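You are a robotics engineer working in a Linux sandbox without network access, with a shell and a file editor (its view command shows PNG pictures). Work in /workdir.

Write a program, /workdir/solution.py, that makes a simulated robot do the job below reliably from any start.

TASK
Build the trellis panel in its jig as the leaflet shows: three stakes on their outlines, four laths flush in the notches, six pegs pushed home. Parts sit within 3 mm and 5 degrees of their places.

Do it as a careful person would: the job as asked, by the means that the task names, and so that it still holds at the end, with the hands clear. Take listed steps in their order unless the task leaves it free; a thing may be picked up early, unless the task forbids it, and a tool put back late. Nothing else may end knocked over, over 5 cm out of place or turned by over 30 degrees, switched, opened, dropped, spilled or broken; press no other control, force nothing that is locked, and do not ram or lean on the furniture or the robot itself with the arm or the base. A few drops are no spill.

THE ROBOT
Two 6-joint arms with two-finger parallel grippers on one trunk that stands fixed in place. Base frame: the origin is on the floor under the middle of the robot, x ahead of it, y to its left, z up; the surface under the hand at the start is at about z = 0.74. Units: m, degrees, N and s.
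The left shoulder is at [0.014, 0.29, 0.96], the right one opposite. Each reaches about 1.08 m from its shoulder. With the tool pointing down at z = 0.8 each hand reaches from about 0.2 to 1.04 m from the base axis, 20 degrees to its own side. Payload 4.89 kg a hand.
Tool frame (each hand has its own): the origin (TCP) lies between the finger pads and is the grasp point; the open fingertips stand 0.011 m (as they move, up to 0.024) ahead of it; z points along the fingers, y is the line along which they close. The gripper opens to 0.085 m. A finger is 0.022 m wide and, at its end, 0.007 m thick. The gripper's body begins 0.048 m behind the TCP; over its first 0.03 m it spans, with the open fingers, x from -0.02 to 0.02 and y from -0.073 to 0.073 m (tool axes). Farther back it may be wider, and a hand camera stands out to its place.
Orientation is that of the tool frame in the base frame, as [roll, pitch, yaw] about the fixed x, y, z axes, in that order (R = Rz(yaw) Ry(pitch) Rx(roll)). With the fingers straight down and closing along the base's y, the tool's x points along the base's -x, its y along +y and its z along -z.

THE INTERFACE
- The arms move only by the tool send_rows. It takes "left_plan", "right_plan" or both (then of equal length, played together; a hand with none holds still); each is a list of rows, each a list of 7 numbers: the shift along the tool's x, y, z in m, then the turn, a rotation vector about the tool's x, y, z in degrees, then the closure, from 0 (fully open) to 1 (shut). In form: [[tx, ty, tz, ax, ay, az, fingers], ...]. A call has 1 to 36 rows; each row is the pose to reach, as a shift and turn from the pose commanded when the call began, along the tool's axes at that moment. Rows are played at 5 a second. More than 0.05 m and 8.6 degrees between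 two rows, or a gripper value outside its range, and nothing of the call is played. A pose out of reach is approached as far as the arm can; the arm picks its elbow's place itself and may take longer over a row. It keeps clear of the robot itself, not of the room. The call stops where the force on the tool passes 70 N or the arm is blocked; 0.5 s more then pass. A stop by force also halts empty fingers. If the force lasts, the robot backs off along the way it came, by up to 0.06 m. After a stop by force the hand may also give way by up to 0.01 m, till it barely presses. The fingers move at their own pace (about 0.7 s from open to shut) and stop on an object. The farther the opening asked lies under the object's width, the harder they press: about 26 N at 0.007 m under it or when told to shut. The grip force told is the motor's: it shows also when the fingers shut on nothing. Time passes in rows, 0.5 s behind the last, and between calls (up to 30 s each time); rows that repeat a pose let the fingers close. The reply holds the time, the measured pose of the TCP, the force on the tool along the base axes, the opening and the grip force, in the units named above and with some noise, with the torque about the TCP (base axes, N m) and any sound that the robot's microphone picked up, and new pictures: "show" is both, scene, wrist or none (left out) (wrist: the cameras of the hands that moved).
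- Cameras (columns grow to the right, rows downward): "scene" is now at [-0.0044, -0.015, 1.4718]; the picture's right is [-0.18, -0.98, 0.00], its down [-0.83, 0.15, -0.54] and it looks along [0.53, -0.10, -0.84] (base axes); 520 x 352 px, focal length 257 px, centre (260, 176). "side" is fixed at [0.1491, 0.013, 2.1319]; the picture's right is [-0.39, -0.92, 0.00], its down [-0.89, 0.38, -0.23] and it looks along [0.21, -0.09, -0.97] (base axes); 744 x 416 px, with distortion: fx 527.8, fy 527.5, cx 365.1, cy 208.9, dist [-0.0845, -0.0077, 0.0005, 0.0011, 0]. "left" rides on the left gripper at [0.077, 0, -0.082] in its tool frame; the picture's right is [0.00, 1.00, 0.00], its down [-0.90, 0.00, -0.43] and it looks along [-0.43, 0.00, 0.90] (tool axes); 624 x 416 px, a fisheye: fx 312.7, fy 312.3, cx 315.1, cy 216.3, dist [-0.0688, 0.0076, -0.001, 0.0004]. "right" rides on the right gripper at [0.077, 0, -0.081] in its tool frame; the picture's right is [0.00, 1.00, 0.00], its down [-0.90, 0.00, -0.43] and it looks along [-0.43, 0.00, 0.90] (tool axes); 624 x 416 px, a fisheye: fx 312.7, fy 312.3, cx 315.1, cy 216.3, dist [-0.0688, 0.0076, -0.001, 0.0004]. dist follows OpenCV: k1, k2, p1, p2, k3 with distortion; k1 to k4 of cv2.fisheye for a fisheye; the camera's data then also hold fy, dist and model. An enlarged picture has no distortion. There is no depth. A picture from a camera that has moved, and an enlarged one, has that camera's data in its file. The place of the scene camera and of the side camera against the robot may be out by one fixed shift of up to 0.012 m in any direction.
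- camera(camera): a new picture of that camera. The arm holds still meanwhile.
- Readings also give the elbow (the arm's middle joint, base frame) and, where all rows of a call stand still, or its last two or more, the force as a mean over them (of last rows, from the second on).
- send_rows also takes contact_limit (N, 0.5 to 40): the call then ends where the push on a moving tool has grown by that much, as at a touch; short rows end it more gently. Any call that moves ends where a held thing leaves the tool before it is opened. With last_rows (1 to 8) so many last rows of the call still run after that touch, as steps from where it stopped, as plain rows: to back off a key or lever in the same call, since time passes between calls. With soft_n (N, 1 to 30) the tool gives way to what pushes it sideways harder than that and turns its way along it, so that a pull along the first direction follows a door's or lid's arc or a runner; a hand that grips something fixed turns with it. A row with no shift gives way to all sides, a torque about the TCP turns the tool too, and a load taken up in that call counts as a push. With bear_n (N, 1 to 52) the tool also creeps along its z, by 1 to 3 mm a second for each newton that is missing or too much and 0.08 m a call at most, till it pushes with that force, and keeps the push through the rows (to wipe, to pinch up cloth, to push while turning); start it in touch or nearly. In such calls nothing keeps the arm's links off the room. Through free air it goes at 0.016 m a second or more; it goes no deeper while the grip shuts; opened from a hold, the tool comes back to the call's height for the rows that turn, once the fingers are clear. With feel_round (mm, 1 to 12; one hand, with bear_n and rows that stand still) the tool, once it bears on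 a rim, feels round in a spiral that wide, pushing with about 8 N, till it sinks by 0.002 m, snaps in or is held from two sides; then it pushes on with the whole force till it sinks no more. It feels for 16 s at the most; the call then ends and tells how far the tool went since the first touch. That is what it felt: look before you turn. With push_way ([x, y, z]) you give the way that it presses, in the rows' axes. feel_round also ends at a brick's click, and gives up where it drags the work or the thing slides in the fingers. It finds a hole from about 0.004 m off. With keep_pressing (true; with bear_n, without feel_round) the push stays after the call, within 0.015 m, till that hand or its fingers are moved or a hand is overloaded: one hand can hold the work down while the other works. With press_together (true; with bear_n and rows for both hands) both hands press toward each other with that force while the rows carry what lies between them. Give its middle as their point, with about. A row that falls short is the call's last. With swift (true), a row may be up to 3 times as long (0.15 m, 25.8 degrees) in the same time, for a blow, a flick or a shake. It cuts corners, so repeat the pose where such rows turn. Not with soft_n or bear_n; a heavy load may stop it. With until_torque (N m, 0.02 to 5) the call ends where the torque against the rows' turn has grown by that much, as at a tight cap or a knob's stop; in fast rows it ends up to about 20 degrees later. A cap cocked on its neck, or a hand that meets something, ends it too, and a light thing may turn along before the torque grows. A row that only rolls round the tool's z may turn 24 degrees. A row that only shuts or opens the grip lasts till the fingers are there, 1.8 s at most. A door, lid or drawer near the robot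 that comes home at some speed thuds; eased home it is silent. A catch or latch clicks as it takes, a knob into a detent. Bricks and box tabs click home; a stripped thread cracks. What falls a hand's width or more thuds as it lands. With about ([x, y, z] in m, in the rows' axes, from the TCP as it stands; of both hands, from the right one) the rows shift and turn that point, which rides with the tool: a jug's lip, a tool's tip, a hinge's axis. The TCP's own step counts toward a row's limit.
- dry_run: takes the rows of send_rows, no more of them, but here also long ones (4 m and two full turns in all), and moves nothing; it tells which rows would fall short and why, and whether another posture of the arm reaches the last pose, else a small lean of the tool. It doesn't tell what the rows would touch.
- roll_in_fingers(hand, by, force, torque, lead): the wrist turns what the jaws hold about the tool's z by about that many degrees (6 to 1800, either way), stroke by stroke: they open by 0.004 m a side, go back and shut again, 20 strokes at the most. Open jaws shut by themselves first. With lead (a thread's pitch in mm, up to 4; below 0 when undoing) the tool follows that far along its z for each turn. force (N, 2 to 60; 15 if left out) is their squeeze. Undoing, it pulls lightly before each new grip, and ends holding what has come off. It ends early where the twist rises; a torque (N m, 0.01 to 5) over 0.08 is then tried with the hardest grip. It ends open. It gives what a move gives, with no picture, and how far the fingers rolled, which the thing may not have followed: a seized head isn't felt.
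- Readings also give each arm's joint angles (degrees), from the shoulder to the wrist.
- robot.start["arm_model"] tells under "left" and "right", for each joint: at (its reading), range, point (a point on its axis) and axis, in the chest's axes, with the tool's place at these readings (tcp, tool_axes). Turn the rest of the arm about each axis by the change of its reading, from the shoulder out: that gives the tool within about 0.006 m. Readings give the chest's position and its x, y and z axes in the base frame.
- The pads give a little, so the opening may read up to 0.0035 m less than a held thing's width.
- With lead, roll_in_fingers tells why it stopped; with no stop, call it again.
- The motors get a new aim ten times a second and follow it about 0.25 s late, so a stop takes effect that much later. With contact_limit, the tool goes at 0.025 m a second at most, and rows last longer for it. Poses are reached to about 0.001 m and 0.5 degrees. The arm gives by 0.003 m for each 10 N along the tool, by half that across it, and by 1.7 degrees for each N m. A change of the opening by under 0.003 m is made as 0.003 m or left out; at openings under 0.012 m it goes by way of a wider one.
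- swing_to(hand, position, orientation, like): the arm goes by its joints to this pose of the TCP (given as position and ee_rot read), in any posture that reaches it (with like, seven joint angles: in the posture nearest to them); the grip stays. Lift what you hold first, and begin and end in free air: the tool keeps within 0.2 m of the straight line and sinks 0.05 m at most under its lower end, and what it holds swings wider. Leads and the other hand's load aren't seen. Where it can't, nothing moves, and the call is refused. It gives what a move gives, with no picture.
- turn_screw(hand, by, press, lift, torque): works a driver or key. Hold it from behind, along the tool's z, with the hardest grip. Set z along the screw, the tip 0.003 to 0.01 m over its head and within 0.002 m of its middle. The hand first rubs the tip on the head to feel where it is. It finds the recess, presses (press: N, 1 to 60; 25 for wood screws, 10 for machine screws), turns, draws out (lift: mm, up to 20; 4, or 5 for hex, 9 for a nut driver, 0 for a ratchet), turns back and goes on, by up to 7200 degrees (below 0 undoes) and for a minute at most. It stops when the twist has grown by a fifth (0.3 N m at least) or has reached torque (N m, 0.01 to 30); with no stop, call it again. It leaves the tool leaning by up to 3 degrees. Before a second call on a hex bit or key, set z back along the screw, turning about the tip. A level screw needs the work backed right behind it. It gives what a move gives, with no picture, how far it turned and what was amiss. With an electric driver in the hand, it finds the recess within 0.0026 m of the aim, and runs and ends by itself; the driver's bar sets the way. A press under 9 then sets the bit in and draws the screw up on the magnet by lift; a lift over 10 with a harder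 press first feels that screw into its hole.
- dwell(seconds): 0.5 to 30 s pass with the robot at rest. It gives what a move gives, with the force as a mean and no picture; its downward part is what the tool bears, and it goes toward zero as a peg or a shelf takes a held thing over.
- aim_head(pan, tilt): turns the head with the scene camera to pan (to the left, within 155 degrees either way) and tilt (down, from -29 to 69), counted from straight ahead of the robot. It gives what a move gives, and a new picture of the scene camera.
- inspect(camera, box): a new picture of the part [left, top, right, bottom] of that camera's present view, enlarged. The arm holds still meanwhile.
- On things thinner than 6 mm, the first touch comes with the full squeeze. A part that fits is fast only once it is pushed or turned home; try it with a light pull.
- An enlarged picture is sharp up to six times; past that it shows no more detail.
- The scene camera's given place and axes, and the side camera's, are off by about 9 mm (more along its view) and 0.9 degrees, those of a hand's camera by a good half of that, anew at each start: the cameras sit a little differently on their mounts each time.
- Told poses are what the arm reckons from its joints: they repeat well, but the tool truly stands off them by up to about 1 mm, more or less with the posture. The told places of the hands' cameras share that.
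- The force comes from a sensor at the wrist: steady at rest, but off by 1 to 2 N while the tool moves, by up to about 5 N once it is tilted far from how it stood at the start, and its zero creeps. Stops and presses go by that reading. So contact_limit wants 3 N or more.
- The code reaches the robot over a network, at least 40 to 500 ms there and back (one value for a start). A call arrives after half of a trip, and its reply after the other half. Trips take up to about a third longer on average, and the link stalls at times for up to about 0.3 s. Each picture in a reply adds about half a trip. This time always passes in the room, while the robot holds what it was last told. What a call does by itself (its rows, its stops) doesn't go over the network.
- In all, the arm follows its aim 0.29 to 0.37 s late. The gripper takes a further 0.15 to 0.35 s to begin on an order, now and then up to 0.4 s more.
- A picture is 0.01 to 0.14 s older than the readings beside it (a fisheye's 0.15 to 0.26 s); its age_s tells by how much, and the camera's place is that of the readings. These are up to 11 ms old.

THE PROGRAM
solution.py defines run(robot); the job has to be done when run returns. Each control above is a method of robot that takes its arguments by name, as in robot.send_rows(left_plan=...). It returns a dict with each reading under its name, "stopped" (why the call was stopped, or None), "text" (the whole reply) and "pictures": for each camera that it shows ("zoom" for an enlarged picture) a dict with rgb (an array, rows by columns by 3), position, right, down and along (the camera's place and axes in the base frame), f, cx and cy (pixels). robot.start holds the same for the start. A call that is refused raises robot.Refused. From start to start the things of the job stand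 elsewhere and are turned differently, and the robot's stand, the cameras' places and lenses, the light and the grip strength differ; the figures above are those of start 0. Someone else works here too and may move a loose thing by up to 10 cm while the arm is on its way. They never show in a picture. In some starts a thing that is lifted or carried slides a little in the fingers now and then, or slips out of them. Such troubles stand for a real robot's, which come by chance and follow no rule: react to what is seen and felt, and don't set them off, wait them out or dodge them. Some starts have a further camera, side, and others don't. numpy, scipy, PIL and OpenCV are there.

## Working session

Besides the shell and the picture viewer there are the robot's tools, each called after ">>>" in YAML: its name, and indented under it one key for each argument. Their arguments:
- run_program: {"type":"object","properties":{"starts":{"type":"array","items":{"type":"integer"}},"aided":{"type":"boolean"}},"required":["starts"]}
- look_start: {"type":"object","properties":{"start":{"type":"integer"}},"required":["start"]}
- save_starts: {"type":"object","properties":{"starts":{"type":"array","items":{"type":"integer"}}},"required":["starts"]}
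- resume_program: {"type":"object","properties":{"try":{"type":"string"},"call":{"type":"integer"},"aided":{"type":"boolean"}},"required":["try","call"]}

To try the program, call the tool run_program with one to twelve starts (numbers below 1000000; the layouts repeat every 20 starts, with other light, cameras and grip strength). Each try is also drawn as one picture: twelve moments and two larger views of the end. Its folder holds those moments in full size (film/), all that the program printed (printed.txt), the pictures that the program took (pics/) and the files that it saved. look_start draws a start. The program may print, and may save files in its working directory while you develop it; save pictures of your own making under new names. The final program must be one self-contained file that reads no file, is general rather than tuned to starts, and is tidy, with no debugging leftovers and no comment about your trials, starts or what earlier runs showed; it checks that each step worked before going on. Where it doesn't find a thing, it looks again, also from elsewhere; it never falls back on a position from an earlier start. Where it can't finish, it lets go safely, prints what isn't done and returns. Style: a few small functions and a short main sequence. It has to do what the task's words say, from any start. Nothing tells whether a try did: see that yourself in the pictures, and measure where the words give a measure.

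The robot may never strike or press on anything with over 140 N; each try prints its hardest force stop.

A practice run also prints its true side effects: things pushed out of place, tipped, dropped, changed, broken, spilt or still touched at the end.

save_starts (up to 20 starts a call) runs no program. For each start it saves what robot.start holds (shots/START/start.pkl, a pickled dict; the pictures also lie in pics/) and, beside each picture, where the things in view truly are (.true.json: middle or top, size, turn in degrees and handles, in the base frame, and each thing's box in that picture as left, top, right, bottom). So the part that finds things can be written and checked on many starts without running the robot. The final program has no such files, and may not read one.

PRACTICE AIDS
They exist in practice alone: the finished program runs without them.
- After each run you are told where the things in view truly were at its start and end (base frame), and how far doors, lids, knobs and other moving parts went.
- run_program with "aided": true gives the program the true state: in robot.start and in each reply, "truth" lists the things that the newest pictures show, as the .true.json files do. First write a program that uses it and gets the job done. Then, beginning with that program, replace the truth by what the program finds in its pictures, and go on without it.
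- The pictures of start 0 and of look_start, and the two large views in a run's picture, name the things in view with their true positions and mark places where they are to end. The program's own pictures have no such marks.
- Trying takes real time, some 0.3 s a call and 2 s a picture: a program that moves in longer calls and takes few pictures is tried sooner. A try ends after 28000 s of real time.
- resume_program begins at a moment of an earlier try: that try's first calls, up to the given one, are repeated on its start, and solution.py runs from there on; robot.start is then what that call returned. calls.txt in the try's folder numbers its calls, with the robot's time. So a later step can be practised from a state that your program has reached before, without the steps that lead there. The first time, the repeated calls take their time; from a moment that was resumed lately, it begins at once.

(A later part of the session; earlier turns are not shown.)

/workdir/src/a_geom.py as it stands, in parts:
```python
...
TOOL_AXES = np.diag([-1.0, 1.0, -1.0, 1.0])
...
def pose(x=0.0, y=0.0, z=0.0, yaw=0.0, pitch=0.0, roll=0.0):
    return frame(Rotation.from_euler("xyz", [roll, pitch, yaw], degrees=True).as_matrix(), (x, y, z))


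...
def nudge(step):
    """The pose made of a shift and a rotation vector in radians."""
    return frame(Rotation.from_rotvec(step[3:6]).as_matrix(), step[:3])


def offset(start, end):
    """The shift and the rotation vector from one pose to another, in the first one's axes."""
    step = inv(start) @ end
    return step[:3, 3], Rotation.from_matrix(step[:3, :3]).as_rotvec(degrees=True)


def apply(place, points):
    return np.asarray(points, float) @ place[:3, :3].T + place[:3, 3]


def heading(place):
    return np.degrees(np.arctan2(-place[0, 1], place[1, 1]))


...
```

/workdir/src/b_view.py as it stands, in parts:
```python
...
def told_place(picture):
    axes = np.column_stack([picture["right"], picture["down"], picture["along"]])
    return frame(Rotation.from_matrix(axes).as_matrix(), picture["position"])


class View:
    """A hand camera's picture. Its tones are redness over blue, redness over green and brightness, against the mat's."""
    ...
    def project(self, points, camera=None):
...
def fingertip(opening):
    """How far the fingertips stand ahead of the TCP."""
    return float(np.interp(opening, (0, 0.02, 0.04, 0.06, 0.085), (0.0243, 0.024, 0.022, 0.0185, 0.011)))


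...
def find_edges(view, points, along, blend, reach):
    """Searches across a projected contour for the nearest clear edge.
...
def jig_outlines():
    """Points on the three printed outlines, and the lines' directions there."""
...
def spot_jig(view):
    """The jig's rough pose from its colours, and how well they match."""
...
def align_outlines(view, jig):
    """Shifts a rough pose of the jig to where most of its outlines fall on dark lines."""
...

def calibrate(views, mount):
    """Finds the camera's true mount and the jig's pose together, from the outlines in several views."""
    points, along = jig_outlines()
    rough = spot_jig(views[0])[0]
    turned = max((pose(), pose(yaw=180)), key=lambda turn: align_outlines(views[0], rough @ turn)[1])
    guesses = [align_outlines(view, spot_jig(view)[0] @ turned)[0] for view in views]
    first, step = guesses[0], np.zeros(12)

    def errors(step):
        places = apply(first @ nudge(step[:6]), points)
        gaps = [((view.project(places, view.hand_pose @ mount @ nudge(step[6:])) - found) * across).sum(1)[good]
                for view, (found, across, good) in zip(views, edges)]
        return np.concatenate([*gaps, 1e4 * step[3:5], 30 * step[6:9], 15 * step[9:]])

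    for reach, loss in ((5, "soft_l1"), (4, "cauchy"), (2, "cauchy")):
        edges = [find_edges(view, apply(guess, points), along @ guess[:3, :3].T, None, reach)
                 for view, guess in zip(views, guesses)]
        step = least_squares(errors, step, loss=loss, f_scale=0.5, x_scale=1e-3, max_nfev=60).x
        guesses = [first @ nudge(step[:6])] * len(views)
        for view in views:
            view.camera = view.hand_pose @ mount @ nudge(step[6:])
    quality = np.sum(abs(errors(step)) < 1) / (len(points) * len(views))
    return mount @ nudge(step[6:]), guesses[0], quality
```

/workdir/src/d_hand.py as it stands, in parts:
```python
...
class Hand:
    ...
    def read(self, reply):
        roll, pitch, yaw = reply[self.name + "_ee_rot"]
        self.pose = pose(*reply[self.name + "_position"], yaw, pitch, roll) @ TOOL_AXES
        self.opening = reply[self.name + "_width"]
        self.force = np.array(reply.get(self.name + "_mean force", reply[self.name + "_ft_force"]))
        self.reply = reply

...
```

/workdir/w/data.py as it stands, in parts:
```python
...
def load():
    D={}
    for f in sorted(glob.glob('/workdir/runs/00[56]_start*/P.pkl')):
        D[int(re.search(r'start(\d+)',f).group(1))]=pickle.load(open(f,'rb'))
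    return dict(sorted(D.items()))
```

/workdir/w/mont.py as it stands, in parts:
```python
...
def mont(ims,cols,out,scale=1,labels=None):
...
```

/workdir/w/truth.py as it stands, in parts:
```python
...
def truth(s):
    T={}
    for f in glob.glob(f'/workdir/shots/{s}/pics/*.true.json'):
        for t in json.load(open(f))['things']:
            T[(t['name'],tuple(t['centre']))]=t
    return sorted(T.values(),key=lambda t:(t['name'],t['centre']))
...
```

```bash
cd /workdir; cat src/d_hand.py; cat src/exp1.py; cat src/dev.py; cat runs/007_start12/printed.txt | cut -c1-250
```

```text
# ---------------------------------------------------------------- the arms

class Hand:
    """One arm with its gripper and camera."""

    def __init__(self, robot, name):
        self.robot, self.name = robot, name
        self.read(robot.start)
        self.closure = 0.0
        self.shoulder = np.add(robot.start["chest position"], robot.start["arm_model"][name]["point"][0])
        self.side = np.sign(self.shoulder[1])
        self.mount = inv(self.pose) @ told_place(robot.start["pictures"][name])
        self.mat_colour = np.full(3, 90.0)
        self.jig = None

    def read(self, reply):
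        roll, pitch, yaw = reply[self.name + "_ee_rot"]
        self.pose = pose(*reply[self.name + "_position"], yaw, pitch, roll) @ TOOL_AXES
        self.opening = reply[self.name + "_width"]
        self.force = np.array(reply.get(self.name + "_mean force", reply[self.name + "_ft_force"]))
        self.reply = reply

    def stretch(self, place):
        """The distance from shoulder to wrist, and the bearing of the arm's plane, for a pose of the hand."""
        wrist = apply(place, (0, 0, 0.242)) - self.shoulder
        out = np.sqrt(max(wrist[0] ** 2 + wrist[1] ** 2 - 0.134 ** 2, 0))
        bearing = np.degrees(np.arctan2(wrist[1], wrist[0]) + self.side * np.arctan2(0.134, out))
        return np.hypot(max(out - 0.1, 0), wrist[2]), bearing

    def reaches(self, place, limit=0.795):
        distance, bearing = self.stretch(place)
        return 0.165 < distance < limit and abs(wrap(heading(place) - bearing)) < 160

    def nearest(self, place):
        """The pose, shifted along the arm as far as is needed to reach it."""
        outward = unit((apply(place, (0, 0, 0.242)) - self.shoulder) * (1, 1, 0))
        shifted = (pose(*shift * outward) @ place for shift in sorted(np.arange(-0.5, 0.3, 0.01), key=abs))
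        return next((option for option in shifted if self.reaches(option)), place)

    def path(self, goal, step):
        """Poses along a straight line to the goal; the wrist turns the way that its stops allow."""
        turns = [self.stretch(end)[1] + wrap(heading(end) - self.stretch(end)[1]) for end in (self.pose, goal)]
        leans = [pose(yaw=-turn)[:3, :3] @ end[:3, :3] for turn, end in zip(turns, (self.pose, goal))]
        lean = Rotation.from_matrix(leans[0].T @ leans[1]).as_rotvec()
        shift = goal[:3, 3] - self.pose[:3, 3]
        count = int(max(norm(shift) / step, (abs(turns[1] - turns[0]) + np.degrees(norm(lean))) / 7)) + 1
        return [pose(*self.pose[:3, 3] + share * shift, turns[0] + share * (turns[1] - turns[0]))
                @ frame(leans[0], 0) @ nudge(np.r_[0, 0, 0, share * lean])
                for share in np.arange(1, count + 1) / count]

    def play(self, poses, **options):
        start = self.pose @ TOOL_AXES
        rows = [[*map(float, np.concatenate(offset(start, place @ TOOL_AXES))), self.closure] for place in poses]
        self.read(self.robot.send_rows(**{self.name + "_plan": rows}, **options))
        return not self.reply["stopped"]

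    def move(self, goal, step=0.04, rest=0, **options):
        """Goes straight to the goal; false if something stopped the hand."""
        poses = self.path(goal, step)
        while len(poses) > 24:
            if not self.play(poses[:24], **options):
                return False
            poses = poses[24:]
        return self.play(poses + [goal] * rest, **options)

    def settle(self, goal, step=0.04):
        """Goes to the goal and takes out what error is left."""
        for _ in range(4):
            self.move(goal, step, rest=2)
            shift, turn = offset(self.pose, goal)
            if norm(shift) < 0.00035 and norm(turn) < 0.16:
                break

    def set_fingers(self, opening):
        self.closure = float(np.clip(1 - opening / 0.0853, 0, 1))
        self.play([self.pose] * 3)

    def look(self):
        self.play([self.pose] * 2, show="wrist")
        return View(self.reply["pictures"][self.name], self.pose, self.opening, self.mount, self.mat_colour)

    def magnify(self, view, point, size):
        """An enlarged picture of what the hand's present view shows around a point."""
        middle = np.clip(view.project(point), size / 2, np.array(view.rgb.shape[1::-1]) - size / 2)
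        box = [int(edge) for edge in (*middle - size / 2, *middle + size / 2)]
        picture = self.robot.inspect(camera=self.name, box=box)["pictures"]["zoom"]
        mount = self.mount @ inv(told_place(view.picture)) @ told_place(picture)
        return View(picture, view.hand_pose, view.opening, mount, self.mat_colour)


def aimed(point, distance, yaw=0.0, pitch=0.0, roll=0.0):
    """The hand's pose from which its camera sees a point from that far, a little above the picture's middle."""
    return pose(*point, yaw, pitch, roll) @ pose(0.077 - 0.2 * distance, 0, 0.98 * distance - 0.082)

CALIBRATION = ((0, 0.27, 0, 15, 0), (0, 0.2, -90, 10, 0), (0.04, 0.19, -80, -20, 0), (0.08, 0.17, -30, 0, 15), (0, 0.2, 0, -22, 0),
               (-0.08, 0.17, 30, 0, -15), (-0.04, 0.19, 80, -20, 0), (0, 0.2, 90, 25, 0))
def run(robot):
    L,R=Hand(robot,'left'),Hand(robot,'right')
    for h in (L,R): h.move(pose(*h.pose[:2,3],1.1)); h.move(pose(.42,.62*h.side,1.08))
    R.move(aimed((.62,-.05,TABLE),.48,0,10)); J,sc=spot_jig(R.look()); print(J[:3,3],sc)
    for h in (L,R):
        V=[]
        for dy,d,yaw,pitch,roll in CALIBRATION:
            h.move(h.nearest(aimed(J[:3,3]+(-.02,dy,0),d,yaw,pitch,roll)),rest=1); V.append(h.look())
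        h.mount,h.jig,q=calibrate(V,h.mount); print(h.name,h.jig[:3,3]*1000,heading(h.jig),h.mount[:3,3]*1000,q)
        c=h.jig[:3,3]
        h.move(pose(c[0],c[1],.82))
        for w in ((.085,.06,.04,.03,.02,.0) if h is R else (.03,0)):
            h.set_fingers(w); h.settle(pose(c[0],c[1],.752+fingertip(w)+.004)); h.look()
            p=h.pose.copy(); f0=h.force
            ok=h.move(pose(z=-.008)@p,step=.0007,contact_limit=4); a=(h.pose[2,3],h.force-f0,h.reply['stopped'])
            h.play([h.pose]*3); b=(h.pose[2,3],h.force-f0)
            print(w,h.closure,h.opening,a,b,(h.pose[2,3]-.752)*1000)
            h.move(pose(z=.01)@p)
        print(h.reply['text'][:10])
        h.move(pose(c[0],c[1],.9)); 
        if h is R:
            for g in [pose(.3,-.42,.78),pose(.28,-.35,.78),pose(.28,-.42,.78,90),pose(.28,-.42,.78,-90),pose(.26,-.45,.78),pose(.3,-.3,.78,90),pose(.28,-.1,.78,90),pose(.4,-.2,.765,90,58),pose(.4,-.2,.765,-90,58),pose(.4,-.2,.765,0,58),pose(.5,-.29,.79,0,-35),pose(.78,.14,.78),pose(.8,.14,.78)]:
                s=h.pose@TOOL_AXES
                r=robot.dry_run(right_plan=[[*map(float,np.concatenate(offset(s,g@TOOL_AXES))),0.]])
                print(g[:3,3],heading(g),np.array(h.stretch(g)),r['text'][:200])
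        h.move(pose(.42,.62*h.side,1.08))


import pickle as _pk, time as _tm
np.set_printoptions(precision=2, suppress=True, linewidth=170)
class _Rec:
    def __init__(s, robot):
        s.robot = robot; s.start = robot.start; s.Refused = robot.Refused; s.log = []; s.add('start', {}, robot.start)
    def add(s, n, kw, r):
        q = dict(r); q['pictures'] = {c: {k: (cv2.imencode('.png', v)[1] if k == 'rgb' else v) for k, v in p.items()} for c, p in r.get('pictures', {}).items()}
        s.log.append((n, kw, q))
    def __getattr__(s, n):
        def f(**kw):
            r = getattr(s.robot, n)(**kw); s.add(n, kw, r); return r
        return f
_run = run
def run(robot):
    global REC
    REC = rec = _Rec(robot)
    try: _run(rec)
    finally: _pk.dump(rec.log, open('log.pkl', 'wb'))
[ 0.55 -0.04  0.75] 0.84403944
left [547.2  -39.19 752.25] 89.92409040847535 [-72.23   2.29  80.88] 0.7576219512195121
0.03 0.6483001172332943 0.0296 (np.float64(0.7754), array([0.02, 0.38, 0.6 ]), "stopped in row 10 (left hand): the force on the tool changed by as much as was asked; the commanded pose now lies on the row's line, as far along as the tool got") (np.fl
0 1.0 0.0 (np.float64(0.7754), array([-0.05,  0.06,  1.32]), "stopped in row 11 (left hand): the force on the tool changed by as much as was asked; the commanded pose now lies on the row's line, as far along as the tool got") (np.float64(0.7754), arr
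clock: 81.
right [664.05  31.96 775.41] 112.88324488892317 [ -3.93 106.37 117.23] 0.0782520325203252
0.085 0.003516998827666984 0.0852 (np.float64(0.7591), array([0.01, 0.37, 0.77]), None) (np.float64(0.7593), array([-0.01,  0.24,  0.66])) 7.299999999999973
0.06 0.29660023446658856 0.0604 (np.float64(0.7665), array([ 0.4 , -0.26,  0.5 ]), None) (np.float64(0.7665), array([ 0.42, -0.37,  0.6 ])) 14.499999999999957
0.04 0.5310668229777257 0.0405 (np.float64(0.7701), array([ 0.24, -0.13,  0.1 ]), None) (np.float64(0.7702), array([0.18, 0.  , 0.06])) 18.199999999999996
0.03 0.6483001172332943 0.0304 (np.float64(0.7711), array([ 0.26,  0.3 , -0.07]), None) (np.float64(0.771), array([ 0.03,  0.25, -0.18])) 19.000000000000018
0.02 0.7655334114888628 0.0204 (np.float64(0.7723), array([ 0.11, -0.13, -0.25]), None) (np.float64(0.7724), array([-0.1 , -0.17, -0.25])) 20.399999999999974
0.0 1.0 0.0 (np.float64(0.7718), array([0.34, 0.08, 0.44]), None) (np.float64(0.7719), array([ 0.19, -0.03,  0.53])) 19.900000000000027
clock: 208
[ 0.3  -0.42  0.78] -0.0 [  0.12 -33.98] right hand would fall short: row 1 (row 1: the arm would meet the robot's body; short by 0.043 m and 0.0 degrees; no clear posture reaches the last pose from here; it does with the tool turned by [-11
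[ 0.28 -0.35  0.78] -0.0 [  0.11 -17.87] right hand would fall short: row 1 (row 1: the arm would meet the robot's body; short by 0.043 m and 0.0 degrees; another posture of the arm reaches the last pose)
[ 0.28 -0.42  0.78] 89.99999999999999 [  0.1  -37.57] right hand would fall short: row 1 (row 1: the arm would meet the robot's body; short by 0.067 m and 10.0 degrees; another posture of the arm reaches the last pose)
[ 0.28 -0.42  0.78] -89.99999999999999 [  0.1  -37.57] right hand would fall short: row 1 (row 1: the arm would meet the robot's body; short by 0.067 m and 10.0 degrees; another posture of the arm reaches the last pose)
[ 0.26 -0.45  0.78] -0.0 [  0.08 -50.08] right hand would fall short: row 1 (row 1: the arm would meet the robot's body; short by 0.097 m and 0.0 degrees; another posture of the arm reaches the last pose)
[ 0.3  -0.3   0.78] 89.99999999999999 [ 0.15 -3.42] every row is in reach
[ 0.28 -0.1   0.78] 89.99999999999999 [ 0.27 35.3 ] every row is in reach
[ 0.4  -0.2   0.77] 89.99999999999999 [ 0.43 37.1 ] every row is in reach
[ 0.4  -0.2   0.77] -89.99999999999999 [  0.22 -20.72] every row is in reach
[ 0.4  -0.2   0.77] -0.0 [0.48 8.79] every row is in reach
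[ 0.5  -0.29  0.79] 0.0 [ 0.2  -0.78] every row is in reach
[0.78 0.14 0.78] -0.0 [ 0.8  29.42] every row is in reach
[0.8  0.14 0.78] -0.0 [ 0.82 28.81] every row is in reach
```

```bash
cd /workdir; cat w/mont.py w/data.py w/truth.py; ls runs/007_start12 runs/007_start12/pics; cat runs/007_start12/calls.txt | cut -c1-150 | head -100
```

```text
import cv2,numpy as np
def mont(ims,cols,out,scale=1,labels=None):
    H=max(i.shape[0] for i in ims);W=max(i.shape[1] for i in ims)
    t=[]
    for k,i in enumerate(ims):
        c=np.zeros((H,W,3),np.uint8);c[:i.shape[0],:i.shape[1]]=i[:,:,::-1] if i.ndim==3 else i[:,:,None]
        if scale!=1:c=cv2.resize(c,None,fx=scale,fy=scale,interpolation=cv2.INTER_AREA if scale<1 else cv2.INTER_CUBIC)
        cv2.putText(c,str(k if labels is None else labels[k]),(4,18),0,.6,(0,255,255),1);t.append(c)
    while len(t)%cols:t.append(t[0]*0)
    cv2.imwrite(out,np.vstack([np.hstack(t[i:i+cols]) for i in range(0,len(t),cols)]))
import pickle,glob,re
def load():
    D={}
    for f in sorted(glob.glob('/workdir/runs/00[56]_start*/P.pkl')):
        D[int(re.search(r'start(\d+)',f).group(1))]=pickle.load(open(f,'rb'))
    return dict(sorted(D.items()))
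import json,glob
def truth(s):
    T={}
    for f in glob.glob(f'/workdir/shots/{s}/pics/*.true.json'):
        for t in json.load(open(f))['things']:
            T[(t['name'],tuple(t['centre']))]=t
    return sorted(T.values(),key=lambda t:(t['name'],t['centre']))
if __name__=='__main__':
  for s in range(20):
    print('--',s)
    T=truth(s)
    for n in sorted({t['name'] for t in T}):
        if n in('masking tape',):continue
        print('  ',n[:9],' '.join('(%d,%d,%d%s)'%(t['centre'][0]*1000,t['centre'][1]*1000,t['yaw'],'' if t['tilt']==0 else ' tilt%s'%t['tilt']) for t in T if t['name']==n),{(tuple(t['size']),tuple(t['foot_top_z'])) for t in T if t['name']==n} if s<3 else {t['foot_top_z'][0] for t in T if t['name']==n})
runs/007_start12:
calls.txt
film
film.png
log.pkl
pics
printed.txt
solution.py

runs/007_start12/pics:
000_left.json
000_left.png
000_right.json
000_right.png
000_scene.json
000_scene.png
000_side.json
000_side.png
008_right.json
008_right.png
011_left.json
011_left.png
013_left.json
013_left.png
016_left.json
016_left.png
018_left.json
018_left.png
021_left.json
021_left.png
024_left.json
024_left.png
026_left.json
026_left.png
029_left.json
029_left.png
038_left.json
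038_left.png
049_left.json
049_left.png
059_right.json
059_right.png
062_right.json
062_right.png
064_right.json
064_right.png
067_right.json
067_right.png
069_right.json
069_right.png
072_right.json
072_right.png
074_right.json
074_right.png
077_right.json
077_right.png
086_right.json
086_right.png
096_right.json
096_right.png
107_right.json
107_right.png
117_right.json
117_right.png
127_right.json
127_right.png
138_right.json
138_right.png
1 1.1 s send_rows
2 3.8 s send_rows
3 5.2 s send_rows
4 8.1 s send_rows
5 12.0 s send_rows
6 13.1 s send_rows
7 17.6 s send_rows
8 18.9 s send_rows
9 19.8 s send_rows
10 20.9 s send_rows
11 25.3 s send_rows
12 26.4 s send_rows
13 29.7 s send_rows
14 30.8 s send_rows
15 33.6 s send_rows
16 34.7 s send_rows
17 37.5 s send_rows
18 38.6 s send_rows
19 41.7 s send_rows
20 42.9 s send_rows
21 45.4 s send_rows
22 46.6 s send_rows
23 54.9 s send_rows
24 57.0 s send_rows
25 58.6 s send_rows
26 59.9 s send_rows
27 61.2 s send_rows
28 62.5 s send_rows
29 63.6 s send_rows
30 66.2 s send_rows
31 67.5 s send_rows
32 68.4 s send_rows
33 70.3 s send_rows
34 71.6 s send_rows
35 73.0 s send_rows
36 74.2 s send_rows
37 75.6 s send_rows
38 76.7 s send_rows
39 79.5 s send_rows
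40 80.8 s send_rows
41 81.7 s send_rows
42 83.0 s send_rows
43 87.3 s send_rows
44 89.5 s send_rows
45 90.6 s send_rows
46 94.4 s send_rows
47 95.5 s send_rows
48 97.7 s send_rows
49 98.8 s send_rows
50 101.9 s send_rows
51 103.0 s send_rows
52 105.8 s send_rows
53 106.9 s send_rows
54 109.7 s send_rows
55 110.8 s send_rows
56 114.0 s send_rows
57 115.1 s send_rows
58 117.7 s send_rows
59 118.8 s send_rows
60 127.3 s send_rows
61 128.7 s send_rows
62 130.2 s send_rows
63 131.5 s send_rows
64 132.8 s send_rows
65 134.1 s send_rows
66 135.2 s send_rows
67 138.4 s send_rows
68 139.7 s send_rows
69 140.6 s send_rows
70 142.5 s send_rows
71 143.8 s send_rows
72 145.2 s send_rows
73 146.6 s send_rows
74 147.9 s send_rows
75 149.0 s send_rows
76 152.2 s send_rows
77 153.5 s send_rows
78 154.4 s send_rows
79 156.3 s send_rows
80 157.6 s send_rows
81 158.9 s send_rows
82 160.2 s send_rows
83 161.6 s send_rows
84 162.7 s send_rows
85 165.8 s send_rows
86 167.2 s send_rows
87 168.1 s send_rows
88 169.8 s send_rows
89 171.1 s send_rows
90 172.4 s send_rows
91 173.7 s send_rows
92 175.0 s send_rows
93 176.1 s send_rows
94 179.3 s send_rows
95 180.6 s send_rows
96 181.8 s send_rows
97 183.5 s send_rows
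98 184.8 s send_rows
99 186.1 s send_rows
100 187.4 s send_rows
```

```bash
cd /workdir; cat > w/lg.py <<'E'
import pickle,cv2,numpy as np,glob
def log(run):
    f=glob.glob(f'/workdir/runs/{run}*/log.pkl')[0] if '/' not in run else run
    L=pickle.load(open(f,'rb'))
    for n,kw,r in L:
        for p in r['pictures'].values():
            p['rgb']=cv2.imdecode(p['rgb'],1)
    return L
E
cd w; python -c "
from lg import *; from mont import mont
L=log('007')
ims=[(i,r['pictures']['right']['rgb']) for i,(n,k,r) in enumerate(L) if 'right' in r['pictures'] and i>10]
mont([a for i,a in ims],4,'a.png',.62,[i for i,a in ims])
"
```

```text
(no output)
```

View /workdir/w/a.png

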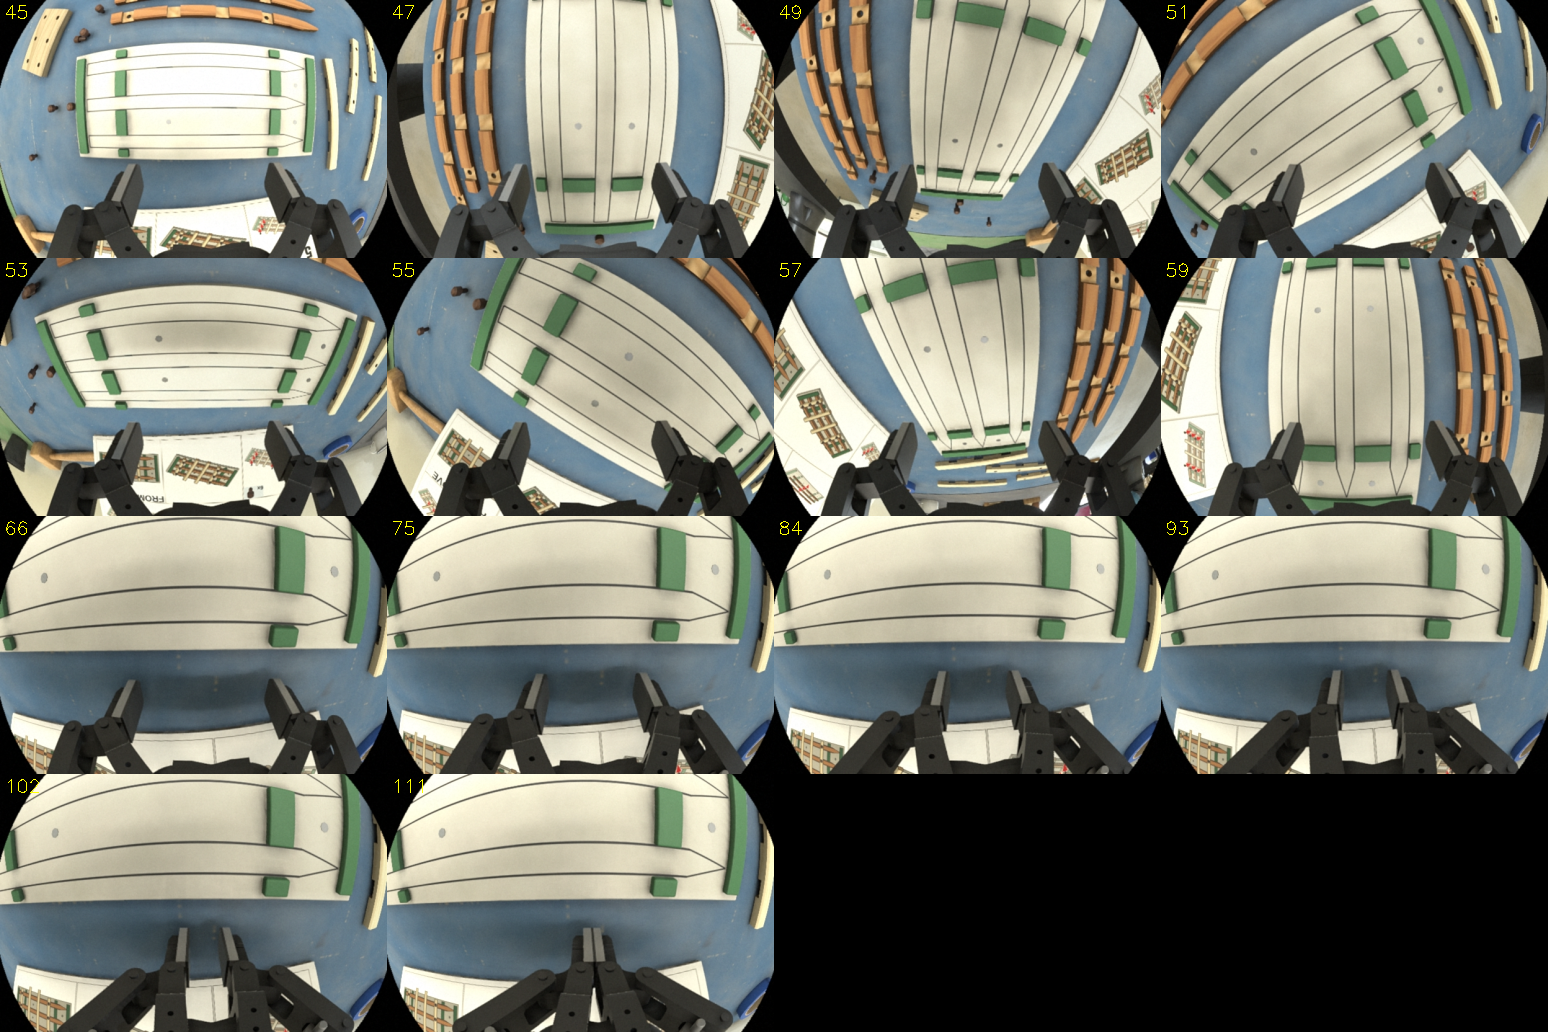

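```bash
cd /workdir/w; cat > core.py <<'E'
import glob
for _f in sorted(glob.glob('/workdir/src/[a-e]_*.py')): exec(compile(open(_f).read(),_f,'exec'))
np.set_printoptions(precision=2, suppress=True, linewidth=170)
def hpose(r,name):
    roll,pitch,yaw=r[name+'_ee_rot']; return pose(*r[name+'_position'],yaw,pitch,roll)@TOOL_AXES
E
cat > t1.py <<'E'
from core import *; from lg import *; import time
L=log('007')
for name in ('left','right'):
    st=L[0][2]; mount=inv(hpose(st,name))@told_place(st['pictures'][name])
    V=[View(r['pictures'][name],hpose(r,name),.085,mount,(90,90,90)) for i,(n,k,r) in enumerate(L) if name in r['pictures'] and i>6][:8]
    for v in V:
        t=time.time();j,s=spot_jig(v);t1=time.time()
        out=[align_outlines(v,j@tn) for tn in (pose(),pose(yaw=180))]
        print(name,j[:3,3]*1000,heading(j),round(s,2),[(a[:3,3]*1000,round(heading(a),1),round(float(b),2)) for a,b in out],round(t1-t,2),round(time.time()-t1,2))
E
python t1.py
```

```text
left [540. -44. 752.] 92.0 0.73 [(array([542.03, -46.98, 758.  ]), np.float64(90.5), 0.62), (array([541.95, -37.98, 752.  ]), np.float64(-89.5), 0.47)] 0.34 0.23
left [540. -44. 752.] 92.0 0.74 [(array([542.03, -46.98, 758.  ]), np.float64(90.5), 0.62), (array([542.95, -37.97, 752.  ]), np.float64(-89.5), 0.46)] 0.33 0.21
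left [556. -36. 752.] 76.0 0.5 [(array([559.64, -46.18, 752.  ]), np.float64(76.0), 0.17), (array([564.03, -25.77, 770.  ]), np.float64(-105.5), 0.17)] 0.32 0.21
left [512. -32. 752.] 66.0 0.55 [(array([514.07, -23.02, 764.  ]), np.float64(64.5), 0.18), (array([501.68, -30.4 , 770.  ]), np.float64(-115.5), 0.2)] 0.32 0.22
left [540. -44. 752.] 89.99999999999999 0.72 [(array([541.08, -49.99, 752.  ]), np.float64(90.7), 0.6), (array([541., -38., 752.]), np.float64(-90.0), 0.46)] 0.32 0.22
left [520. -60. 752.] 114.00000000000001 0.55 [(array([522.32, -55.57, 770.  ]), np.float64(115.5), 0.21), (array([520.53, -66.3 , 764.  ]), np.float64(-66.8), 0.19)] 0.34 0.2
left [560. -44. 752.] 96.00000000000001 0.48 [(array([551.08, -32.66, 758.  ]), np.float64(94.5), 0.21), (array([555.31, -35.34, 752.  ]), np.float64(-85.5), 0.25)] 0.33 0.2
left [800.  28. 752.] 72.0 0.56 [(array([803.59,  17.18, 752.  ]), np.float64(70.5), 0.32), (array([808.31,  15.51, 746.  ]), np.float64(-109.5), 0.29)] 0.33 0.2
right [548. -28. 752.] 89.99999999999999 0.74 [(array([547., -37., 746.]), np.float64(90.0), 0.53), (array([547., -28., 746.]), np.float64(-90.0), 0.42)] 0.33 0.17
right [ 896. -240.  752.] 126.0 0.55 [(array([ 905.52, -232.69,  770.  ]), np.float64(127.5), 0.25), (array([ 899.09, -223.31,  764.  ]), np.float64(-55.5), 0.27)] 0.32 0.16
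right [ 564. -108.  752.] 98.00000000000001 0.51 [(array([ 575.84, -118.18,  752.  ]), np.float64(99.5), 0.18), (array([559.01, -99.51, 734.  ]), np.float64(-83.5), 0.24)] 0.32 0.17
right [520. -24. 752.] 72.0 0.55 [(array([522.85, -24.93, 752.  ]), np.float64(72.0), 0.19), (array([520.02, -27.16, 758.  ]), np.float64(-108.0), 0.19)] 0.32 0.18
right [548. -32. 752.] 92.0 0.69 [(array([551.05, -37.97, 746.  ]), np.float64(90.5), 0.64), (array([550.95, -25.97, 746.  ]), np.float64(-89.5), 0.52)] 0.32 0.18
right [520. -52. 752.] 114.00000000000001 0.53 [(array([533.01, -59.47, 740.  ]), np.float64(113.2), 0.2), (array([521.45, -57.91, 758.  ]), np.float64(-66.8), 0.2)] 0.31 0.16
right [556. -40. 752.] 102.0 0.51 [(array([564.09, -50.71, 770.  ]), np.float64(100.5), 0.16), (array([541.53, -31.13, 764.  ]), np.float64(-76.5), 0.19)] 0.3 0.16
right [804.  52. 752.] 66.0 0.53 [(array([814.11,  47.66, 764.  ]), np.float64(66.8), 0.35), (array([820.  ,  57.66, 764.  ]), np.float64(-115.5), 0.43)] 0.32 0.17
```

```bash
cd /workdir/w; python -c "
from truth import *
for t in truth(0): print(t)
" | cut -c1-330; python -c "
from lg import *
L=log('007')
print(L[26][2]['text']); print(L[26][2].keys())
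for i,(n,k,r) in enumerate(L):
  if 'contact_limit' in k: print(i,r['text']); break
"
```

```text
{'name': 'drilled lath', 'centre': [0.396, 0.178, 0.748], 'size': [0.166, 0.02, 0.016], 'yaw': -30.0, 'tilt': 0, 'foot_top_z': [0.74, 0.756], 'box': [345, -105, 489, 21]}
{'name': 'drilled lath', 'centre': [0.655, 0.068, 0.748], 'size': [0.166, 0.02, 0.016], 'yaw': 115.0, 'tilt': 0, 'foot_top_z': [0.74, 0.756], 'box': [232, 116, 381, 197]}
{'name': 'leaflet', 'centre': [0.858, -0.119, 0.873], 'size': [0.42, 0.193, 0.265], 'yaw': -88.0, 'tilt': 0, 'foot_top_z': [0.74, 1.005], 'box': [18, 229, 326, 491]}
{'name': 'long lath', 'centre': [0.409, 0.095, 0.748], 'size': [0.21, 0.02, 0.016], 'yaw': 0.0, 'tilt': 0, 'foot_top_z': [0.74, 0.756], 'box': [319, -111, 353, 30]}
{'name': 'long lath', 'centre': [0.62, 0.218, 0.748], 'size': [0.21, 0.02, 0.016], 'yaw': -163.0, 'tilt': 0, 'foot_top_z': [0.74, 0.756], 'box': [406, 35, 458, 218]}
{'name': 'masking tape', 'centre': [0.87, 0.31, 0.752], 'size': [0.112, 0.112, 0.025], 'yaw': -90.0, 'tilt': 0, 'foot_top_z': [0.74, 0.765], 'box': [438, 266, 502, 334]}
{'name': 'notched stake', 'centre': [0.318, -0.296, 0.748], 'size': [0.36, 0.02, 0.016], 'yaw': -93.0, 'tilt': 0, 'foot_top_z': [0.74, 0.756], 'box': [48, -88, 173, -10]}
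{'name': 'notched stake', 'centre': [0.377, -0.177, 0.748], 'size': [0.36, 0.02, 0.016], 'yaw': -88.0, 'tilt': 0, 'foot_top_z': [0.74, 0.756], 'box': [27, -78, 251, 31]}
{'name': 'notched stake', 'centre': [0.42, -0.13, 0.748], 'size': [0.36, 0.02, 0.016], 'yaw': -90.0, 'tilt': 0, 'foot_top_z': [0.74, 0.756], 'box': [40, -54, 289, 41]}
{'name': 'peg holder', 'centre': [0.515, -0.44, 0.751], 'size': [0.09, 0.14, 0.022], 'yaw': -90.0, 'tilt': 0, 'foot_top_z': [0.74, 0.762], 'box': [-8, 34, 57, 151]}
{'name': 'wooden peg', 'centre': [0.371, -0.442, 0.754], 'size': [0.014, 0.014, 0.028], 'yaw': 69.0, 'tilt': 0, 'foot_top_z': [0.74, 0.768]}
{'name': 'wooden peg', 'centre': [0.399, -0.39, 0.754], 'size': [0.014, 0.014, 0.028], 'yaw': 31.0, 'tilt': 0, 'foot_top_z': [0.74, 0.768], 'box': [24, 27, 32, 38]}
{'name': 'wooden peg', 'centre': [0.532, -0.37, 0.754], 'size': [0.014, 0.014, 0.028], 'yaw': -31.0, 'tilt': 0, 'foot_top_z': [0.74, 0.768], 'box': [19, 95, 36, 113]}
{'name': 'wooden peg', 'centre': [0.538, -0.52, 0.754], 'size': [0.014, 0.014, 0.028], 'yaw': 171.0, 'tilt': 0, 'foot_top_z': [0.74, 0.768], 'box': [-4, 121, 0, 127]}
{'name': 'wooden peg', 'centre': [0.612, -0.385, 0.754], 'size': [0.014, 0.014, 0.028], 'yaw': 80.0, 'tilt': 0, 'foot_top_z': [0.74, 0.768], 'box': [21, 147, 35, 160]}
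{'name': 'wooden peg', 'centre': [0.626, -0.476, 0.754], 'size': [0.014, 0.014, 0.028], 'yaw': 158.0, 'tilt': 0, 'foot_top_z': [0.74, 0.768], 'box': [3, 161, 14, 173]}
clock: 59.9
left_position: [0.5471, -0.0392, 0.7784]
left_ee_rot: [180.0, -0.1, -180.0]
left_ft_force: [0.1, 0.2, -0.1]
left_mean force: [0.16, 0.06, 0.06]
left_wrist_torque: [-0.03, 0.02, 0.0]
left_width: 0.0296
left_grasp_force: 0.1
left_joint angles: [31.8, 39.4, 0.0, 93.6, 132.9, 90.0, 31.7]
left_elbow: [0.286, 0.272, 1.2878]
right_position: [0.6708, -0.0507, 1.1229]
right_ee_rot: [-179.9, -10.1, -180.0]
right_ft_force: [0.2, -0.7, 0.1]
right_mean force: [0.08, -0.56, 0.06]
right_wrist_torque: [0.08, 0.04, -0.05]
right_width: 0.0852
right_grasp_force: 0.2
right_joint angles: [19.2, 37.0, 0.0, 41.4, 68.8, 86.7, 18.9]
right_elbow: [0.299, -0.3289, 1.2991]
left joints allow a turn about the tool's z of: [200.0, -140.0]
chest position: [0.0001, 0.0001, 0.9598]
chest axes: [[1.0, 0.0, 0.0], [0.0, 1.0, 0.0], [0.0, 0.0, 1.0]]
head pan, tilt: [7.7, 56.7]
dict_keys(['stopped', 'text', 'clock', 'left_position', 'left_ee_rot', 'left_ft_force', 'left_mean force', 'left_wrist_torque', 'left_width', 'left_grasp_force', 'left_joint angles', 'left_elbow', 'right_position', 'right_ee_rot', 'right_ft_force', 'right_mean force', 'right_wrist_torque', 'right_width', 'right_grasp_force', 'right_joint angles', 'right_elbow', "left joints allow a turn about the tool's z of", 'chest position', 'chest axes', 'head pan, tilt', 'pictures'])
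30 clock: 66.2
left_position: [0.547, -0.0393, 0.7754]
left_ee_rot: [-179.6, -0.1, -180.0]
left_ft_force: [0.3, 0.4, 0.7]
left_wrist_torque: [-0.05, 0.01, 0.0]
left_width: 0.0296
left_grasp_force: 0.2
left_joint angles: [31.6, 39.6, 0.0, 94.0, 133.8, 89.6, 31.6]
left_elbow: [0.2869, 0.2719, 1.287]
right_position: [0.6708, -0.0507, 1.1229]
right_ee_rot: [-179.9, -10.1, -180.0]
right_ft_force: [-0.1, -0.5, 0.2]
right_wrist_torque: [0.06, -0.01, -0.04]
right_width: 0.0852
right_grasp_force: 0.1
right_joint angles: [19.2, 37.0, 0.0, 41.4, 68.8, 86.7, 18.9]
right_elbow: [0.299, -0.3289, 1.2991]
left joints allow a turn about the tool's z of: [200.0, -140.0]
chest position: [0.0001, 0.0001, 0.9598]
chest axes: [[1.0, 0.0, 0.0], [0.0, 1.0, 0.0], [0.0, 0.0, 1.0]]
head pan, tilt: [7.7, 56.7]
stopped in row 10 (left hand): the force on the tool changed by as much as was asked; the commanded pose now lies on the row's line, as far along as the tool got
```

```bash
cd /workdir/w; python -c "
from data import *; import numpy as np
D=load()
T,P=D[0]
for tag,h,r in P: print(tag,h,r[h+'_position'],r[h+'_ee_rot'],list(r['pictures']))
"; cat col.py | head -40; cat ../runs/006_start12/solution.py | tail -60
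```

```text
top left [0.5816, 0.2995, 1.1259] [-179.9, -10.1, -179.9] ['left']
top right [0.5815, -0.2998, 1.1254] [179.8, -10.0, -180.0] ['right']
survey left [0.4898, 0.1625, 0.9854] [180.0, -10.1, -179.9] ['left']
survey left [0.6896, 0.1609, 0.9866] [180.0, -9.9, -180.0] ['left']
survey left [0.4883, -0.1371, 0.9845] [180.0, -9.9, -180.0] ['left']
jig left [0.5696, -0.1375, 0.9063] [180.0, -9.9, -180.0] ['left']
jig left [0.5482, -0.0849, 0.8486] [-180.0, -0.2, 89.7] ['left']
jig left [0.5618, -0.209, 0.8397] [-179.8, -0.3, 162.9] ['left']
jig left [0.5657, -0.0381, 0.8386] [179.9, 0.3, 179.8] ['left']
jig left [0.5477, -0.1905, 0.8482] [179.8, 0.1, -90.1] ['left']
lath left [0.6661, 0.0431, 0.8751] [-179.9, -0.3, 114.8] ['left']
lath left [0.4363, 0.0946, 0.8755] [-179.9, 0.2, -179.7] ['left']
lath left [0.6463, 0.2253, 0.8753] [-179.9, -0.2, -163.3] ['left']
lath left [0.4195, 0.164, 0.8762] [180.0, -0.1, 150.1] ['left']
survey right [0.4892, -0.4387, 0.9864] [-179.9, -10.0, 180.0] ['right']
survey right [0.6904, -0.4376, 0.9863] [-179.9, -10.0, 180.0] ['right']
survey right [0.4889, -0.139, 0.9859] [180.0, -10.1, 180.0] ['right']
jig right [0.5702, -0.1375, 0.906] [180.0, -10.1, 180.0] ['right']
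jig right [0.5483, -0.0849, 0.8478] [179.8, 0.0, 90.0] ['right']
jig right [0.5649, -0.238, 0.8383] [179.8, 0.1, -179.9] ['right']
jig right [0.5648, -0.0384, 0.8375] [180.0, 0.0, -180.0] ['right']
jig right [0.5483, -0.1904, 0.8487] [-179.9, -0.4, -90.1] ['right']
peg right [0.5371, -0.5195, 0.841] [180.0, 0.0, -179.8] ['right']
peg right [0.6265, -0.4758, 0.8421] [-180.0, 0.0, 179.7] ['right']
peg right [0.6113, -0.3856, 0.8422] [-180.0, 0.0, 179.7] ['right']
peg right [0.3719, -0.4426, 0.8419] [-180.0, 0.0, -179.8] ['right']
peg right [0.3985, -0.3907, 0.842] [-180.0, 0.0, -179.8] ['right']
peg right [0.5321, -0.3695, 0.8416] [-180.0, 0.0, -179.8] ['right']
from v1 import *
from data import *
D=load(); C=pickle.load(open('C.pkl','rb'))
for s,(T,P) in D.items():
  for h in('left','right'):
    J,m=C[s,h]; S={}; ex=[]
    for n,hh,r in P:
        if hh!=h: continue
        v=View(r,h,m)
        def add(k,W):
            W=np.atleast_2d(W); uv=v.px(W); ok=(np.hypot(*(uv-[315,216]).T)<230)&(uv[:,1]<265)&(uv[:,1]>5)
            if ok.any(): c=v.at(v.rgb,W[ok]); S.setdefault(k,[]).append(c); return c
        c=add('white',apply(J,[(u,w,0) for u in np.linspace(-.05,.09,8) for w in(-.03,.03)]))
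        if c is not None and len(c)>8: ex.append(int(np.median(c[:,1])))
        add('green',apply(J,[(u,w,.008) for u in(-.19,.19,-.114,.12) for w in(-.03,.03)]))
        add('mat',apply(J,[(u,w,-.012) for u in np.linspace(-.4,.4,20) for w in(-.12,.12,.2)]))
        for t in T:
            F=frame(rz(t['yaw']),t['centre'])
            if t['name']=='notched stake': add('stake',apply(F,[(u,0,.008) for u in(-.11,-.04,.04,.11)])); add('notch',apply(F,[(0,0,0)]))
            if 'lath' in t['name']: add('lath',apply(F,[(u,0,.008) for u in(-.04,-.02,.02,.04)]))
            if t['name']=='wooden peg': add('peg',apply(F,[(0,0,.006)]))
    M={k:np.median(np.vstack(v),0) for k,v in S.items()}; mat=M['mat']
    f=lambda c:'%4d%4d%4d'%tuple(100*np.array([np.log(c[0]/c[2]*mat[2]/mat[0]),np.log(c[0]/c[1]*mat[1]/mat[0]),np.log(c[0]/mat[0])]))
    if h=='right' or s%2==0: print('%2d'%s,h[0],'%3d %3d %3d'%tuple(mat),'|',' | '.join(k[0]+(f(M[k]) if k in M else ' '*12) for k in('white','green','stake','notch','lath','peg')),min(ex),max(ex))
import numpy as np, cv2, pickle
from scipy.spatial.transform import Rotation as Rot
DOWN=np.diag([-1.,1,-1])
def rz(a): return Rot.from_euler('z',a,degrees=True).as_matrix()
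def down(yaw,pitch=0.): return rz(yaw)@DOWN@Rot.from_euler('y',pitch,degrees=True).as_matrix()
class Hand:
    def __init__(s,robot,h):
        s.robot=robot; s.h=h; s.take(robot.start); s.g=0.
    def take(s,r):
        s.r=r; s.p=np.array(r[s.h+'_position']); s.R=Rot.from_euler('xyz',r[s.h+'_ee_rot'],degrees=True).as_matrix()
    def go(s,p,R,hold=2,**kw):
        y0,y1=[np.degrees(np.arctan2(-M[0,1],M[1,1])) for M in(s.R,R)]
        T0=rz(-y0)@s.R; w=Rot.from_matrix(T0.T@rz(-y1)@R).as_rotvec()
        n=int(max(1,np.ceil(np.linalg.norm(p-s.p)/.04),np.ceil((abs(y1-y0)+np.degrees(np.linalg.norm(w)))/7.5)))
        rows=[[*(s.R.T@(p-s.p)*k/n),*Rot.from_matrix(s.R.T@rz(y0+(y1-y0)*k/n)@T0@Rot.from_rotvec(w*k/n).as_matrix()).as_rotvec(degrees=True),s.g] for k in range(1,n+1)]
        rows+=[rows[-1]]*hold
        s.take(s.robot.send_rows(**{s.h+'_plan':[[float(x) for x in r] for r in rows]},**kw))
        e=(s.p-p)*1000; a=Rot.from_matrix(R.T@s.R).magnitude()*57.3
        if s.r['stopped'] or np.linalg.norm(e)>3: print('off',s.h,p.round(3),s.r['stopped'],e.round(1),round(a,2))
        return s.r
    def look(s,c,yaw,pitch,hold=3):
        R=down(yaw,pitch); return s.go(np.array(c)-R@[.077,0,-.082],R,hold,show='wrist')
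def run(robot):
    L=Hand(robot,'left'); R=Hand(robot,'right'); P=[]
    def keep(n,h,r): P.append((n,h.h,r))
    T={}
    def truth(r):
        for t in r['truth']: T[t['name'],tuple(np.round(t['centre'],2))]=t
    truth(robot.start)
    keep('top',L,r:=L.look([.52,.3,1.22],0,10)); truth(r)
    keep('top',R,r:=R.look([.52,-.3,1.22],0,10)); truth(r)
    of=lambda n:[t for t in T.values() if n in t['name']]
    J=np.array(of('holder')[0]['centre'])*[1,1,0]+[.033,.302,0]
    if abs(of('holder')[0]['yaw']+90)>1: J=np.array([.548,.01,0])
    R.go(np.array([.45,-.6,1.1]),down(0))
    for H,sg in((L,1),(R,-1)):
        for dx,dy,z,yaw,pitch in [(-.12,.3,1.08,0,10),(.08,.3,1.08,0,10),(-.12,0,1.08,0,10),(-.04,0,1.0,0,10),(0,.13,.93,-90,0),(-.06,-.1,.92,0,0),(-.06,.1,.92,0,0),(0,-.13,.93,90,0)]:
            keep('jig' if z<1.05 else 'survey',H,H.look(J+[dx,dy*(sg if z>1.05 else 1),z],yaw,pitch))
        H.go(J+[-.08,0,.95],down(0))
        for t in (of('lath') if H is L else of('peg')):
            if t['name']=='peg holder':continue
            c=np.array(t['centre'])
            if H is L:
                yaw=(t['yaw']+90)%180-90
                keep('lath',H,H.look(c+rz(yaw)@[-.05,0,.21],yaw,0))
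            else:
                keep('peg',H,H.look(c+[-.077,0,.17],0,0))
        H.go(np.array([.5,sg*.55,1.1]),down(0))
    pickle.dump((list(T.values()),P),open('P.pkl','wb'))
```

```bash
cd /workdir; python - <<'E'
import re
s=open('src/b_view.py').read()
s=s.replace("return float(np.interp(opening, (0, 0.02, 0.04, 0.06, 0.085), (0.0243, 0.024, 0.022, 0.0185, 0.011)))","return 0.024 - (opening - 0.015) ** 2 / 0.38")
i=s.index("def calibrate(")
s=s[:i]+'''def calibrate(views, mount):
    """Finds the camera's true mount and the jig's pose together, from the outlines in several views."""
    points, along = jig_outlines()
    rough = spot_jig(views[0])[0]
    first = max((align_outlines(views[0], rough @ pose(yaw=yaw)) for yaw in (0, 180)), key=lambda found: found[1])[0]
    step, edges = np.zeros(12), {}

    def errors(step):
        places = apply(first @ nudge(step[:6]), points)
        gaps = [((view.project(places, view.hand_pose @ mount @ nudge(step[6:])) - found) * across).sum(1)[good]
                for view, (found, across, good) in edges.items()]
        return np.concatenate([*gaps, 1e4 * step[3:5], 100 * step[6:9], 50 * step[9:]])

    for new, reach in [([view], 5) for view in views] + [(views, 4), (views, 2)]:
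        for view in new:
            view.camera = view.hand_pose @ mount @ nudge(step[6:])
            jig = first @ nudge(step[:6])
            jig = jig if view in edges else align_outlines(view, jig)[0]
            edges[view] = find_edges(view, apply(jig, points), along @ jig[:3, :3].T, None, reach)
        step = least_squares(errors, step, loss="soft_l1" if reach > 4 else "cauchy", f_scale=0.5, x_scale=1e-3, max_nfev=40).x
    quality = np.sum(abs(errors(step)) < 1) / (len(points) * len(views))
    return mount @ nudge(step[6:]), first @ nudge(step[:6]), quality
'''
open('src/b_view.py','w').write(s)
E
cd w; cat > t1.py <<'E'
from core import *; from lg import *; import time
L=log('007')
for name in ('left','right'):
    st=L[0][2]; mount=inv(hpose(st,name))@told_place(st['pictures'][name])
    V=[View(r['pictures'][name],hpose(r,name),.085,mount,(90,90,90)) for i,(n,k,r) in enumerate(L) if name in r['pictures'] and i>6][:8]
    t=time.time(); m,j,q=calibrate([V[i] for i in (0,4,3,2,1,5,6,7)],mount); print(name,j[:3,3]*1000,heading(j),m[:3,3]*1000,offset(mount,m)[1],q,time.time()-t)
    for v in V:
        px=v.rgb.reshape(-1,3); b=(px[:,2]>1.15*px[:,0])&(px[:,2]>50); print(np.median(px[b],0),b.mean())
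E
python t1.py
```

```text
left [547.19 -39.24 752.23] 89.93010048977068 [-72.24   2.22  80.85] [-0.37  0.41  0.64] 0.7677845528455285 1.9231617450714111
[ 99. 117. 128.] 0.3802622657790927
[103. 122. 134.] 0.37912197978303747
[110. 130. 144.] 0.2078941691321499
[103. 122. 134.] 0.25131364028599606
[110. 130. 143.] 0.25577077169625245
[102. 122. 136.] 0.2532051282051282
[109. 131. 146.] 0.20299787352071005
[ 99. 118. 131.] 0.18596677761341224
right [547.8  -40.28 752.32] 89.8629735132446 [-78.15  -5.69  89.48] [-0.21 -0.02  0.51] 0.7479674796747967 1.605457067489624
[124. 150. 166.] 0.38877203525641024
[106. 130. 143.] 0.20597186267258383
[106. 129. 143.] 0.21433909640039447
[103. 123. 136.] 0.27412706484220906
[105. 126. 139.] 0.2841854659763314
[108. 133. 147.] 0.27260154709072976
[108. 132. 147.] 0.20224667159763313
[106. 127. 142.] 0.19478473249506903
```

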